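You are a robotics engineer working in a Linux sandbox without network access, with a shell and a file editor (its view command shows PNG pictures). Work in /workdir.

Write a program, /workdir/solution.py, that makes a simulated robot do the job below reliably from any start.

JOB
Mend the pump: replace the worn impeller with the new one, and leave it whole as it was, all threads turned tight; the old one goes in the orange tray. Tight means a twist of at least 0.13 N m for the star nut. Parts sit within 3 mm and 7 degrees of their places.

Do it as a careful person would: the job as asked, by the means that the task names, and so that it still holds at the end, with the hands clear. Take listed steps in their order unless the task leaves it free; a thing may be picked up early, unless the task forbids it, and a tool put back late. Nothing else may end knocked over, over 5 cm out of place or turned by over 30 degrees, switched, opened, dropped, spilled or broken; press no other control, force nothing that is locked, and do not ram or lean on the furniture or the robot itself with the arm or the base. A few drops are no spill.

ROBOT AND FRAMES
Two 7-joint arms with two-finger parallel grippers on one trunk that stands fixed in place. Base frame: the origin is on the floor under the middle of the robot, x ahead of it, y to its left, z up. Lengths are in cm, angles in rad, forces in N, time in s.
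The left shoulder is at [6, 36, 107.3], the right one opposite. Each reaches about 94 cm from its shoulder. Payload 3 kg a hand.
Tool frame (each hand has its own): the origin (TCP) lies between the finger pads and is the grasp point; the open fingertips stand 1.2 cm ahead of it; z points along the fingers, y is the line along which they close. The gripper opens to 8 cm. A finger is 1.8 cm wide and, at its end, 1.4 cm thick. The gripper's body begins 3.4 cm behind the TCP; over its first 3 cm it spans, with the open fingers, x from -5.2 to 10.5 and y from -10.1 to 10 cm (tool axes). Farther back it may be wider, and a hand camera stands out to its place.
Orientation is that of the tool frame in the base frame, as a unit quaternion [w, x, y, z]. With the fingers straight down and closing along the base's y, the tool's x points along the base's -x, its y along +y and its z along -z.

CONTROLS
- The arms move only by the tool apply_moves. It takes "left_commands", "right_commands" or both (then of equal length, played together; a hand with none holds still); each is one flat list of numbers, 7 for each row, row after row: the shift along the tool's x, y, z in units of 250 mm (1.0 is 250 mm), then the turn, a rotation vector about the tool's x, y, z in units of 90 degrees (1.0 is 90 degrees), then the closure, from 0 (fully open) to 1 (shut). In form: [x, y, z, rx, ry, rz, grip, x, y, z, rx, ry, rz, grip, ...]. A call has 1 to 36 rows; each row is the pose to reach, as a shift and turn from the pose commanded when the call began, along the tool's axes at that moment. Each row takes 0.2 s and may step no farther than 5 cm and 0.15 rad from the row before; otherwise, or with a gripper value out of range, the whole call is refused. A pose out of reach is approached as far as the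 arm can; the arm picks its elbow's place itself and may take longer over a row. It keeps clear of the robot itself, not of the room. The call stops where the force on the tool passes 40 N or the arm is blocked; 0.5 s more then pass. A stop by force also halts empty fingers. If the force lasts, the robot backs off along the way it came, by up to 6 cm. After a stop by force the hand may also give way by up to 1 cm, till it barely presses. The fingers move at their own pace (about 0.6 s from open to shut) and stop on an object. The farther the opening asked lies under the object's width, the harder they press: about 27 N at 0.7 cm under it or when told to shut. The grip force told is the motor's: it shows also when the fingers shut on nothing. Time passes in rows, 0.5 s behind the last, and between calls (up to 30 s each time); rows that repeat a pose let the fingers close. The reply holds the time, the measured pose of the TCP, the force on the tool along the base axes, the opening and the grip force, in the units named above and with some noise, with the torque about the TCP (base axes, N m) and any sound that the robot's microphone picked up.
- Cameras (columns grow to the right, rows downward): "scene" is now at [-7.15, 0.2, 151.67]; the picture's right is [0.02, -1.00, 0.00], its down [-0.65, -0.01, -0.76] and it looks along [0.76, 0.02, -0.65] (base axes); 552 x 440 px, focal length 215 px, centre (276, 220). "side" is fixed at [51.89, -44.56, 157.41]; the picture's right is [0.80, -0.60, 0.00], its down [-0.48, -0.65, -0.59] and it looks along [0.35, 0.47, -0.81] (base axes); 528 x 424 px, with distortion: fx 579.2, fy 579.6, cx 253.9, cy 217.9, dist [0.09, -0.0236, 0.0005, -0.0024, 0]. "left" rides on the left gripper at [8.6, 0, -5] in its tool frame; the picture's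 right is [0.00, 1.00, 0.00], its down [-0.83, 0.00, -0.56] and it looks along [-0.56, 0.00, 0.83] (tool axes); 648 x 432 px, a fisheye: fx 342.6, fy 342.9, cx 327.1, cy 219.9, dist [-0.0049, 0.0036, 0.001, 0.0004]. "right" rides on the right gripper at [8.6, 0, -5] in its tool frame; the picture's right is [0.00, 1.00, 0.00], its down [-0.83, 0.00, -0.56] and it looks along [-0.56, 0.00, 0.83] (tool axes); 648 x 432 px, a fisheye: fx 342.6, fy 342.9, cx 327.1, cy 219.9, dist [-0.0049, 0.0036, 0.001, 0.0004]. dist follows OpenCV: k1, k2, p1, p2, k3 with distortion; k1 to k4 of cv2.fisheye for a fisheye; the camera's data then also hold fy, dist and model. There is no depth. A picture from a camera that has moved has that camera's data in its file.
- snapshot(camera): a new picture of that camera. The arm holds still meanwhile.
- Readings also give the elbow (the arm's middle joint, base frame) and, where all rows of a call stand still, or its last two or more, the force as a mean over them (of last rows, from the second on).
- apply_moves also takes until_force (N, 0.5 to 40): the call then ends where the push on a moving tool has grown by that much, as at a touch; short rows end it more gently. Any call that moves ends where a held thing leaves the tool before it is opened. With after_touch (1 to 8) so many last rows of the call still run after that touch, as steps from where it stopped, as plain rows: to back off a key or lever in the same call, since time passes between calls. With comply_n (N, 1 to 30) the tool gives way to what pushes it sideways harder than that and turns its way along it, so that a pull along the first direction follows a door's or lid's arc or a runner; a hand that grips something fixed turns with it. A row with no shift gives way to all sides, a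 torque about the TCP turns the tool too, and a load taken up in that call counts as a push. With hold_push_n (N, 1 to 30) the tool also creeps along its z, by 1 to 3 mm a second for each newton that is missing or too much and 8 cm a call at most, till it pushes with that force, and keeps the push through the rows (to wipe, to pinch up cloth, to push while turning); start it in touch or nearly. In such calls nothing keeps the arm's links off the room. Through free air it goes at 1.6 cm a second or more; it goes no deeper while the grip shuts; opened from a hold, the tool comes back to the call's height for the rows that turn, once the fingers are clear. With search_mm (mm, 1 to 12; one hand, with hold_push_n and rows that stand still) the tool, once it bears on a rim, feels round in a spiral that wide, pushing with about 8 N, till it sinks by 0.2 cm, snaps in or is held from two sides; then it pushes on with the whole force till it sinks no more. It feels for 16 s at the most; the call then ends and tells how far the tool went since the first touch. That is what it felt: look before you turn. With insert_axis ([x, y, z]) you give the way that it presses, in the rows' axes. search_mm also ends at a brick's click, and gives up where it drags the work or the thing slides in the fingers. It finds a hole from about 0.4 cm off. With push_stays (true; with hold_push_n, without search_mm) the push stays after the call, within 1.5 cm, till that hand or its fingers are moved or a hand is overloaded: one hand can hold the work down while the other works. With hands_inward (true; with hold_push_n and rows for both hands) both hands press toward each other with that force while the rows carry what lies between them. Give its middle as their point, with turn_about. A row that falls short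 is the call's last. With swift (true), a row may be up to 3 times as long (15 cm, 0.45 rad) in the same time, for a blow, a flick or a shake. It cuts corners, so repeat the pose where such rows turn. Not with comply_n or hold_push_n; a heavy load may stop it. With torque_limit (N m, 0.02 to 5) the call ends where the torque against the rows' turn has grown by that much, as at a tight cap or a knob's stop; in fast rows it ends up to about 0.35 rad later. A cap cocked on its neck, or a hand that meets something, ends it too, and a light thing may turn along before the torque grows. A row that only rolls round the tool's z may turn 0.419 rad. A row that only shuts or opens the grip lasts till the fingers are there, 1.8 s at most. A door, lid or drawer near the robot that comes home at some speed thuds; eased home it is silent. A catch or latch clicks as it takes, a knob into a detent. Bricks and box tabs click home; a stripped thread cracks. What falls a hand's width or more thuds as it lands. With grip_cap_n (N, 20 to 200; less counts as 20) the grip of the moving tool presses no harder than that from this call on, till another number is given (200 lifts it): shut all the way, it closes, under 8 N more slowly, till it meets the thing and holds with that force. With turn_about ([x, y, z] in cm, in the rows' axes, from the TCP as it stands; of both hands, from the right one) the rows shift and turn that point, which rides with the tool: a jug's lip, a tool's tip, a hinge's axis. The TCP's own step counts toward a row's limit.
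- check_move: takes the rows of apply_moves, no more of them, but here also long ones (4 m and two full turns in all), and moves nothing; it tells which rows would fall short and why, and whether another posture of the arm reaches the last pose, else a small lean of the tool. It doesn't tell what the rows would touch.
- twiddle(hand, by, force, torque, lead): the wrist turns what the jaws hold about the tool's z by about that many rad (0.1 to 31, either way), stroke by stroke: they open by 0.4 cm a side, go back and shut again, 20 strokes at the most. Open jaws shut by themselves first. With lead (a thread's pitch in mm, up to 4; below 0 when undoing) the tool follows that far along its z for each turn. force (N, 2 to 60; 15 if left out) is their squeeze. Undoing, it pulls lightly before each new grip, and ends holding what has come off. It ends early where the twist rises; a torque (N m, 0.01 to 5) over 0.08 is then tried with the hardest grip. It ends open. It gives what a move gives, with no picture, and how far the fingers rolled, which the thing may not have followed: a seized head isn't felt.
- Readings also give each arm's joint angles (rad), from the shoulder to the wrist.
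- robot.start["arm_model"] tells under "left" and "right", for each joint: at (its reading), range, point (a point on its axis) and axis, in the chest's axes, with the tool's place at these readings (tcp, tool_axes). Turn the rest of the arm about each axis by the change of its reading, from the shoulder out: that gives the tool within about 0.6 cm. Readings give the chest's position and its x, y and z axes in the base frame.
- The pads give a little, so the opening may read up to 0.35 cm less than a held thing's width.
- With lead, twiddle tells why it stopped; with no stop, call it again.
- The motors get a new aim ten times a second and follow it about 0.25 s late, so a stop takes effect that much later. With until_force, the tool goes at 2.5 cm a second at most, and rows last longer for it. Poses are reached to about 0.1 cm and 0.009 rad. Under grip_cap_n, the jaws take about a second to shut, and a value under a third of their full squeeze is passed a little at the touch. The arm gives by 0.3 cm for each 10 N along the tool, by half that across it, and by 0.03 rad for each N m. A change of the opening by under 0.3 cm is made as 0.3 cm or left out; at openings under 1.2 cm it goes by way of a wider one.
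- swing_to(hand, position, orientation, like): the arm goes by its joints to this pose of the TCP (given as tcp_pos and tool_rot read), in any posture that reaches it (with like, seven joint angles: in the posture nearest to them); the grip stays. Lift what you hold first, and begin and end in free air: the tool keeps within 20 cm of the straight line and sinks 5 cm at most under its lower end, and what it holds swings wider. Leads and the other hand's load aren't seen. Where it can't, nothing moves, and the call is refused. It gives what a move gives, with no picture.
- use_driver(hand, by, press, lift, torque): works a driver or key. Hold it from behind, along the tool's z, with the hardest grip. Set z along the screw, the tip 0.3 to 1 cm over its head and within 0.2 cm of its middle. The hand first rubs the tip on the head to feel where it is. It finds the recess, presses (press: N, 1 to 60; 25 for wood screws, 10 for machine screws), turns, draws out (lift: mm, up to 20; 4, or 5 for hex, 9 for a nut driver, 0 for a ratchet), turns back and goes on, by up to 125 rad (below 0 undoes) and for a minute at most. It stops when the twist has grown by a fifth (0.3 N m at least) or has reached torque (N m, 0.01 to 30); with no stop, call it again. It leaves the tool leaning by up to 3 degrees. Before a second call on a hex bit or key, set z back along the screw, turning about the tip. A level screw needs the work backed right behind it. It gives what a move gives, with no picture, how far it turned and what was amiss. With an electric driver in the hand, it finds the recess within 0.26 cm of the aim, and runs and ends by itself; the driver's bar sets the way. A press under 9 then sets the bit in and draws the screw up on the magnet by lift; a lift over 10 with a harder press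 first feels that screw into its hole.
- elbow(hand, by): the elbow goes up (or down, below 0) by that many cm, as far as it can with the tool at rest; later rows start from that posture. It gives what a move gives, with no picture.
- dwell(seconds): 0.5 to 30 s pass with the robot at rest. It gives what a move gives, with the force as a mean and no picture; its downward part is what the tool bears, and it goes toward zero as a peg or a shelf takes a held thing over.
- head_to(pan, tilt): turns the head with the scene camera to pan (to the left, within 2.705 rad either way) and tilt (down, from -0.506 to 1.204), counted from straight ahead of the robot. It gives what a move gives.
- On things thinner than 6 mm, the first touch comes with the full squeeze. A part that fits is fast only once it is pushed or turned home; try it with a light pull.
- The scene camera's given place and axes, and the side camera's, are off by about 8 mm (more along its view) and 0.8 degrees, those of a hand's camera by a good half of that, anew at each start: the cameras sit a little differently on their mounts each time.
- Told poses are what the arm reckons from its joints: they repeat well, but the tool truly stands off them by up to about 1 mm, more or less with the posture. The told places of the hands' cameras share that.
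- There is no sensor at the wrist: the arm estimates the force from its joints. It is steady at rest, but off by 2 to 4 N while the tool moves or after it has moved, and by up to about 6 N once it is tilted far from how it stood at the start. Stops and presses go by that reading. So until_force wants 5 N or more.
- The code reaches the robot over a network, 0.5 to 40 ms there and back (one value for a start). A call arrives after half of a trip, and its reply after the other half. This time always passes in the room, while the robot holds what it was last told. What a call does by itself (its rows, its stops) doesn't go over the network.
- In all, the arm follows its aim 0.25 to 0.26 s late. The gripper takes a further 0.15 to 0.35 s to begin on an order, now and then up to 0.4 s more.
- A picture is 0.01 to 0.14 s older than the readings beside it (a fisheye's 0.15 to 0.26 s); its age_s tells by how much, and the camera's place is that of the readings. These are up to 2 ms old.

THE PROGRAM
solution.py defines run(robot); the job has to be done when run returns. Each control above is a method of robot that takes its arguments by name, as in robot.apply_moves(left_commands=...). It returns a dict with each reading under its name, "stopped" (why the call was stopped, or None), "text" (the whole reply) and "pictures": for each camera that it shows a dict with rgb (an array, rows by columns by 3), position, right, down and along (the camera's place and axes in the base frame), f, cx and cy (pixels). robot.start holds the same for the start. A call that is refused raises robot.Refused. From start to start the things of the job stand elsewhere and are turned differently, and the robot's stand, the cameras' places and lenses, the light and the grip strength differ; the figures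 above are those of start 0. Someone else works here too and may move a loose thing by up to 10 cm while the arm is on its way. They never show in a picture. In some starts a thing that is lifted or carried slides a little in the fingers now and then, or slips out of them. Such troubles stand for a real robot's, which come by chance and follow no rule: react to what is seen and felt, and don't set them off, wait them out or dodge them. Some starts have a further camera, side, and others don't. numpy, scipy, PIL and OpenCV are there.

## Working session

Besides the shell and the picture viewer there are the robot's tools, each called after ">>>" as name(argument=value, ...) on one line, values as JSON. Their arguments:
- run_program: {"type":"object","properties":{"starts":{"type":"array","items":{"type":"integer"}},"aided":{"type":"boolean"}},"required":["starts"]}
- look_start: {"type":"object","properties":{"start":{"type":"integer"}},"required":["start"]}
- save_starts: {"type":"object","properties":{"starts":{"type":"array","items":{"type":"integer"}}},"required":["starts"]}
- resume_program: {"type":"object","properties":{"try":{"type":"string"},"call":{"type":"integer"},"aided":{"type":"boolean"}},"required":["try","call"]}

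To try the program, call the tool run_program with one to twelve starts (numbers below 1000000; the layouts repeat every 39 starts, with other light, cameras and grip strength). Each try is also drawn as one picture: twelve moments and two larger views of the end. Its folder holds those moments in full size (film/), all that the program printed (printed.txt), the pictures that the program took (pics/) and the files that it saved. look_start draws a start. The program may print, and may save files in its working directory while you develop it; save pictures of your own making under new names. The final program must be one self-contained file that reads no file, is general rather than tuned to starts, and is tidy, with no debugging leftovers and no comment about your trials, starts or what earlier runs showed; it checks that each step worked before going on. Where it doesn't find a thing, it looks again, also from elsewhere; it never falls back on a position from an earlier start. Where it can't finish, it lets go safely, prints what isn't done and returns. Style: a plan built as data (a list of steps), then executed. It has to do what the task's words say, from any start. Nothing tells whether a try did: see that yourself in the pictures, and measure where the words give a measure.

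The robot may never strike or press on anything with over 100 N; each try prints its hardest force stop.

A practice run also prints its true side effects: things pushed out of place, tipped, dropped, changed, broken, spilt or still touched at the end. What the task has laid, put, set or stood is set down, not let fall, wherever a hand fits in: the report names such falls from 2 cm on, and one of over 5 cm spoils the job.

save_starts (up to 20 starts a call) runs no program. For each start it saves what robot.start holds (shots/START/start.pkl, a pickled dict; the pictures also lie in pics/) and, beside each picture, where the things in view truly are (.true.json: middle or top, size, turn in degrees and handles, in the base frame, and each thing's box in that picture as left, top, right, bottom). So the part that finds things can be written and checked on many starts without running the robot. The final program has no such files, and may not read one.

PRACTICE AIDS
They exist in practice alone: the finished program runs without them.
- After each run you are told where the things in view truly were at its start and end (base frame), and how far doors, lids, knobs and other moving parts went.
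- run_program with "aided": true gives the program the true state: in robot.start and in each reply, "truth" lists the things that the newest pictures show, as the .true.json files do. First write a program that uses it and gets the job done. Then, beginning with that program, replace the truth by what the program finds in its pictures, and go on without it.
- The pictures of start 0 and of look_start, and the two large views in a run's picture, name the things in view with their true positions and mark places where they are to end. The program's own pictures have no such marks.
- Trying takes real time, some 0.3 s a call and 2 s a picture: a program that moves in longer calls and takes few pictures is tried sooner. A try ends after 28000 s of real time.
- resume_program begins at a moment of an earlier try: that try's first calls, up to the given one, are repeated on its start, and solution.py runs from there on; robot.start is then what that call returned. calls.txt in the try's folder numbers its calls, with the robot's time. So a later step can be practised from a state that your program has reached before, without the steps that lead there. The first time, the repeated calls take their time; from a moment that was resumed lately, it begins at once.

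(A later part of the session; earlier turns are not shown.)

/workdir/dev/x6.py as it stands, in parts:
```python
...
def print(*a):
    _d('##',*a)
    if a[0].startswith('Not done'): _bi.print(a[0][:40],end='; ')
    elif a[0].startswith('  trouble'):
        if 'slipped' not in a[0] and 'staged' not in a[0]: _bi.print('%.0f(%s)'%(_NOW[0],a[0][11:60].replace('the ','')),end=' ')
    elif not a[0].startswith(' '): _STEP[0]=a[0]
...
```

View /workdir/dev/v.png

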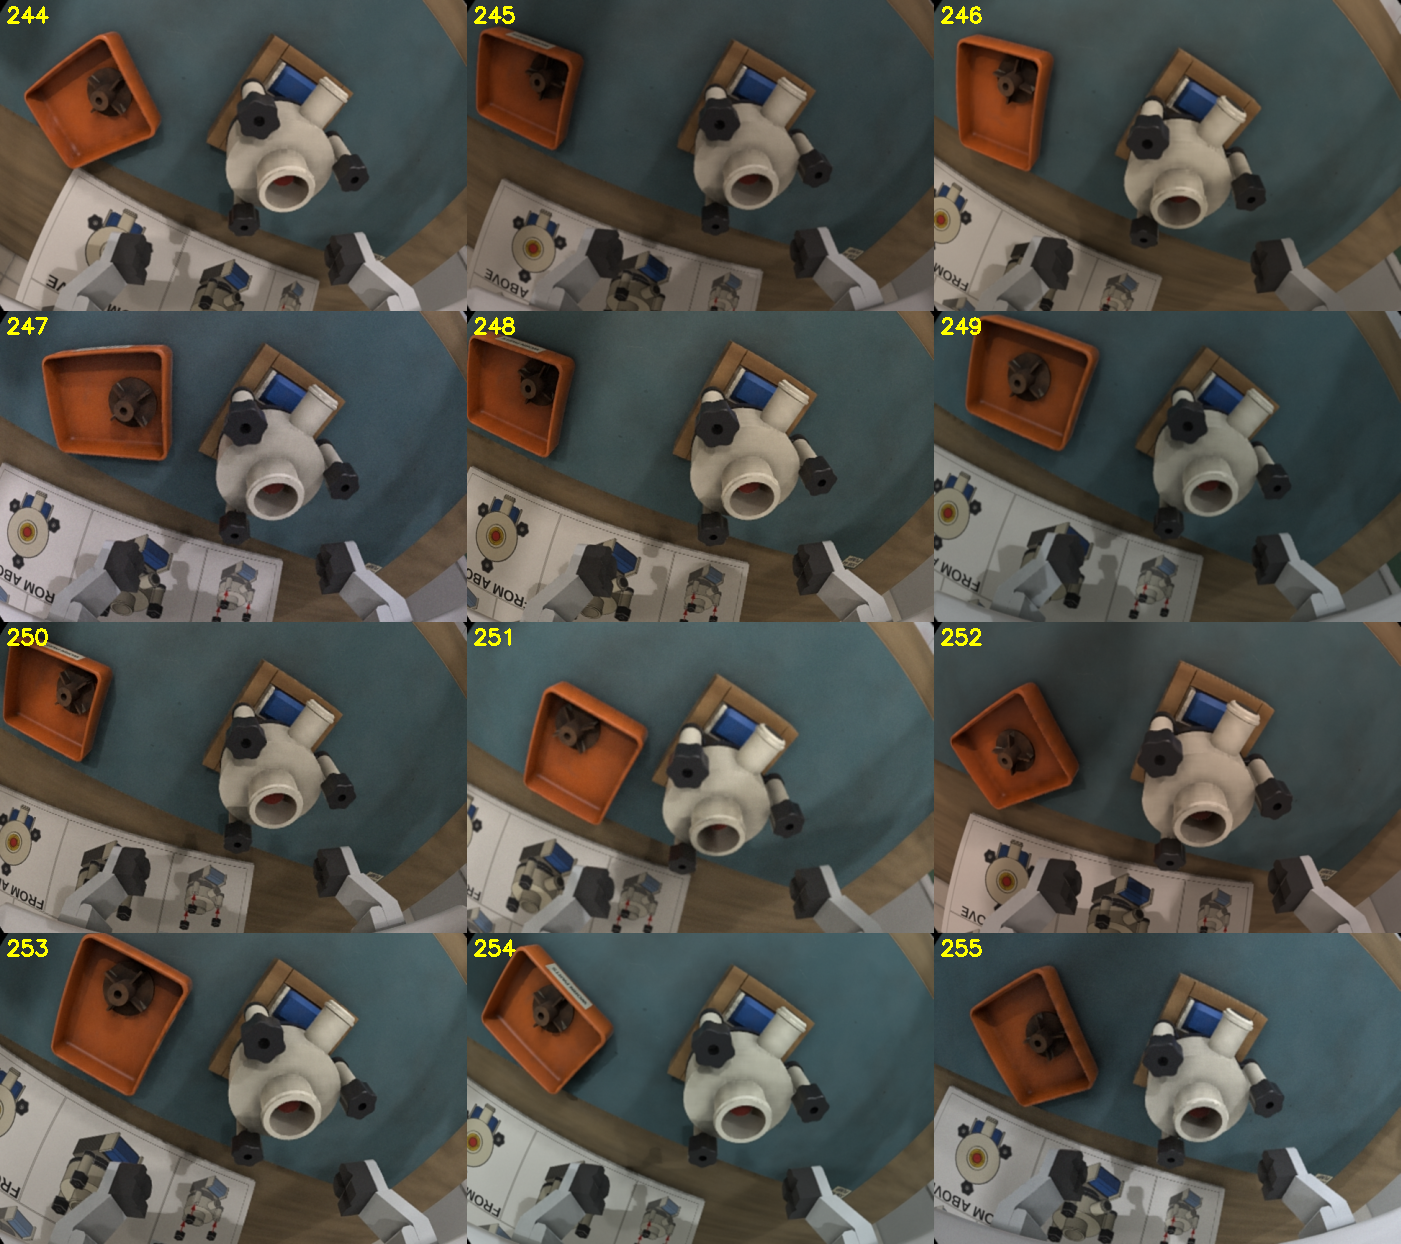

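```bash
cd /workdir; grep -H "stopped" runs/0[23]*_start*/debug.txt | grep -v "as much as was asked\|torque\|left the tool\|sank and bears\|search_mm" | cut -c1-300 | head; echo ---; grep -h "until_force': \(23\|30\)" runs/028_start*/debug.txt | cut -c1-130,210-330 | head -20; python3 - <<'E'
import glob
for s in (246,254,250,252,253,251):
    L=[l.split() for l in open(f'/workdir/runs/034_start{s}/calls.txt')]
    print(s,[ (l[0],l[1]) for l in L if l[-1]=='snapshot'][28:46])
E
ls runs/034_start252/pics | head -4
```

```text
runs/023_start147/debug.txt:  843.7   61 l n30 [74.55, -2.38, 84.02] yaw -105 lean 0 gap 1.98 F [2.3, 0.5, -0.9] {'swift': True} stopped in row 18 (left hand): the force on the tool passed its limit at 40 N (the readings are from after the stop); the commanded pose is now the measured one
runs/025_start219/debug.txt:   20.3   9 l n20 [76.36, 21.48, 76.37] yaw -60 lean 0 gap 0.0 F [0.6, 1.4, 0.5] {'until_force': 6} stopped in row 14 (left hand): the force on the tool passed its limit at 40 N (the readings are from after the stop); the commanded pose is now the measured one
runs/027_start231/debug.txt:  635.7   254 l n5 [70.11, 16.75, 83.03] yaw -20 lean 1 gap 1.27 F [-1.1, 0.7, -1.2]  stopped in row 3 (left hand): the force on the tool passed its limit at 44 N (the readings are from after the stop); the commanded pose is now the measured one
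runs/027_start231/debug.txt:  635.7 ##   trouble: the left hand was stopped: stopped in row 3 (left hand): the force on the tool passed its limit at 44 N (the readings are from after the stop); the commanded pose is now the measured one
runs/027_start231/debug.txt:  637.6   255 l n8 [70.24, 16.75, 83.06] yaw -20 lean 1 gap 1.3 F [-4.0, 0.7, 2.6]  stopped in row 6 (left hand): the force on the tool passed its limit at 40 N (the readings are from after the stop); the commanded pose is now the measured one heard: pop
runs/027_start231/debug.txt:  637.6 ##   trouble: the left hand was stopped: stopped in row 6 (left hand): the force on the tool passed its limit at 40 N (the readings are from after the stop); the commanded pose is now the measured one
runs/027_start231/debug.txt:  639.5   256 l n8 [70.28, 16.76, 83.07] yaw -20 lean 1 gap 1.3 F [-3.5, 0.0, 3.2]  stopped in row 5 (left hand): the force on the tool passed its limit at 53 N (the readings are from after the stop); the commanded pose is now the measured one
runs/027_start231/debug.txt:  639.5 ##   trouble: the left hand was stopped: stopped in row 5 (left hand): the force on the tool passed its limit at 53 N (the readings are from after the stop); the commanded pose is now the measured one
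runs/027_start231/debug.txt:  641.2   257 l n8 [70.29, 16.75, 83.05] yaw -20 lean 1 gap 1.3 F [-4.8, 0.2, 4.1]  stopped in row 5 (left hand): the force on the tool passed its limit at 56 N (the readings are from after the stop); the commanded pose is now the measured one
runs/027_start231/debug.txt:  641.2 ##   trouble: the left hand was stopped: stopped in row 5 (left hand): the force on the tool passed its limit at 56 N (the readings are from after the stop); the commanded pose is now the measured one
---
  622.1   251 l n17 [77.08, 6.08, 83.34] yaw -20 lean 0 gap 1.28 F [1.2, 2.1, -0.3] {'until_force': 23} stopped in row 14 (left hanow lies on the row's line, as far along as the tool got heard: snap
  612.4   246 l n16 [77.06, 21.01, 83.23] yaw -10 lean 1 gap 1.29 F [-12.2, 1.5, 19.1] {'until_force': 23} 
  655.9   263 l n16 [76.85, 0.97, 83.22] yaw -20 lean 0 gap 1.28 F [0.4, -1.2, 2.4] {'until_force': 23} stopped in row 15 (left hanow lies on the row's line, as far along as the tool got heard: snap
  632.2   257 l n16 [77.07, 15.92, 82.91] yaw -10 lean 0 gap 1.36 F [-8.7, 1.6, 16.7] {'until_force': 23}  heard: snap
  604.4   245 l n16 [77.26, 10.96, 83.04] yaw -20 lean 0 gap 1.29 F [-1.5, 3.7, 2.1] {'until_force': 23} stopped in row 16 (left h now lies on the row's line, as far along as the tool got heard: snap
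  602.7   246 l n17 [77.11, 11.05, 82.99] yaw -20 lean 0 gap 1.29 F [-6.4, 2.8, 19.4] {'until_force': 23}  heard: snap
  608.2   246 l n15 [82.05, 20.93, 83.16] yaw -10 lean 0 gap 1.3 F [-0.8, 1.1, 4.4] {'until_force': 23} stopped in row 15 (left hanow lies on the row's line, as far along as the tool got
  601.1   246 l n15 [76.97, 11.05, 82.97] yaw -20 lean 0 gap 1.29 F [-6.9, 2.2, 23.8] {'until_force': 23}  heard: snap
  609.2   247 l n16 [77.16, 11.06, 82.81] yaw -20 lean 1 gap 1.31 F [-0.2, -2.4, 3.2] {'until_force': 23} stopped in row 16 (left e now lies on the row's line, as far along as the tool got heard: snap
  608.8   248 l n16 [76.89, 11.1, 83.1] yaw -20 lean 0 gap 1.29 F [-4.9, -0.6, 5.6] {'until_force': 23} stopped in row 15 (left hanow lies on the row's line, as far along as the tool got heard: snap
  601.7   245 l n16 [76.99, 15.97, 83.03] yaw -20 lean 0 gap 1.29 F [-2.2, 2.6, 2.4] {'until_force': 23} stopped in row 16 (left h now lies on the row's line, as far along as the tool got heard: snap
246 [('222', '568.1'), ('225', '577.6'), ('233', '593.1'), ('238', '602.6'), ('241', '607.9'), ('249', '623.4'), ('256', '635.8'), ('259', '640.1'), ('267', '656.3'), ('274', '670.6'), ('277', '675.2'), ('285', '688.7'), ('290', '696.0'), ('293', '704.5'), ('351', '826.5'), ('354', '833.5'), ('361', '846.1'), ('366', '853.1')]
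254 [('219', '542.7'), ('227', '558.4'), ('232', '567.6'), ('235', '572.5'), ('243', '586.4'), ('249', '597.4'), ('252', '602.0'), ('260', '619.0'), ('266', '629.4'), ('269', '634.6'), ('277', '647.9'), ('284', '661.6'), ('287', '670.5'), ('319', '770.1'), ('322', '776.3'), ('329', '788.5'), ('334', '795.4'), ('336', '799.7')]
250 [('219', '542.2'), ('227', '555.3'), ('232', '564.4'), ('235', '568.8'), ('243', '583.2'), ('249', '594.1'), ('252', '598.6'), ('255', '603.4'), ('258', '607.9'), ('266', '624.1'), ('272', '635.1'), ('275', '641.4'), ('283', '656.1'), ('289', '664.0'), ('292', '672.2'), ('346', '798.6'), ('349', '804.7'), ('356', '817.0')]
252 [('210', '552.5'), ('213', '560.0'), ('223', '577.4'), ('229', '587.8'), ('235', '602.3'), ('243', '617.8'), ('248', '627.6'), ('251', '631.5'), ('259', '645.0'), ('266', '657.3'), ('269', '661.5'), ('272', '666.9'), ('275', '671.4'), ('283', '689.7'), ('289', '700.4'), ('292', '705.7'), ('300', '719.8'), ('305', '726.8')]
253 [('218', '543.2'), ('226', '559.4'), ('231', '568.4'), ('234', '572.8'), ('242', '587.3'), ('250', '603.7'), ('253', '608.3'), ('256', '614.0'), ('258', '618.1'), ('260', '622.2'), ('262', '626.4'), ('266', '637.1'), ('268', '641.2'), ('270', '645.4'), ('272', '649.5'), ('275', '681.1'), ('278', '685.8'), ('286', '702.9')]
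251 [('220', '565.6'), ('228', '582.9'), ('233', '592.1'), ('236', '597.2'), ('240', '602.3'), ('243', '607.9'), ('251', '621.7'), ('257', '633.7'), ('260', '638.0'), ('268', '654.3'), ('274', '664.9'), ('277', '669.7'), ('285', '683.6'), ('290', '690.6'), ('293', '699.0'), ('368', '848.1'), ('371', '854.4'), ('378', '867.1')]
000_left.json
000_left.png
000_right.json
000_right.png
```

```bash
cd /workdir; ls runs/034_start252/pics | sed -n '5,8p'; python3 - <<'E'
import cv2,glob,numpy as np,json
rows=[]
for s,calls in ((250,(252,255,258)),(252,(269,272,275)),(253,(253,256,258)),(251,(236,240,243))):
    L=[l.split() for l in open(f'/workdir/runs/034_start{s}/calls.txt')]; snaps=[int(l[0]) for l in L if l[-1]=='snapshot']
    P=[p for p in sorted(glob.glob(f'runs/034_start{s}/pics/*.png')) if not p.split('/')[-1].startswith('000')]
    print(s,len(P),len(snaps)); ims=[]
    for c in calls:
        im=cv2.resize(cv2.imread(P[snaps.index(c)]),None,fx=0.66,fy=0.66,interpolation=cv2.INTER_AREA); cv2.putText(im,f'{s}/{c}',(6,22),0,0.7,(0,255,255),2); ims.append(im)
    rows.append(np.hstack(ims))
cv2.imwrite('dev/v.png',np.vstack(rows))
E
```

```text
000_scene.json
000_scene.png
000_side.json
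000_side.png
250 62 62
252 66 66
253 70 70
251 65 65
```

View /workdir/dev/v.png

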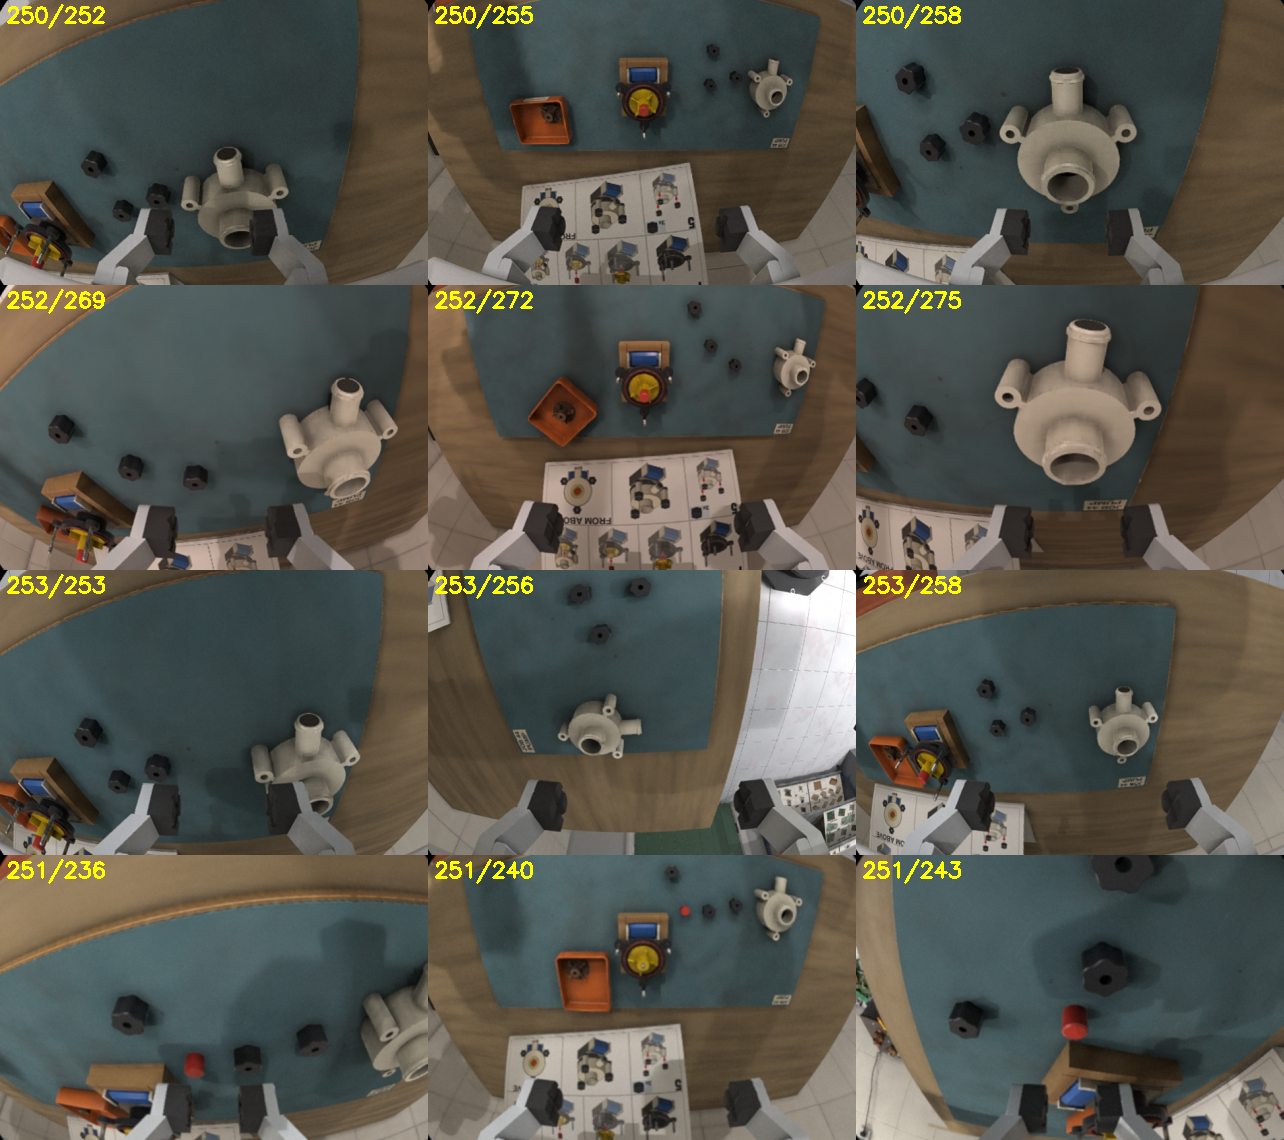

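```bash
cd /workdir; cmp solution.py runs/034_start255/solution.py && echo same; grep -c "DEV HOOK" solution.py; grep -h "twist of" runs/034_start*/printed.txt | awk '{print $6}' | sort -n | sed -n '1p;$p'
```

```text
same
0
0.22
0.62
```

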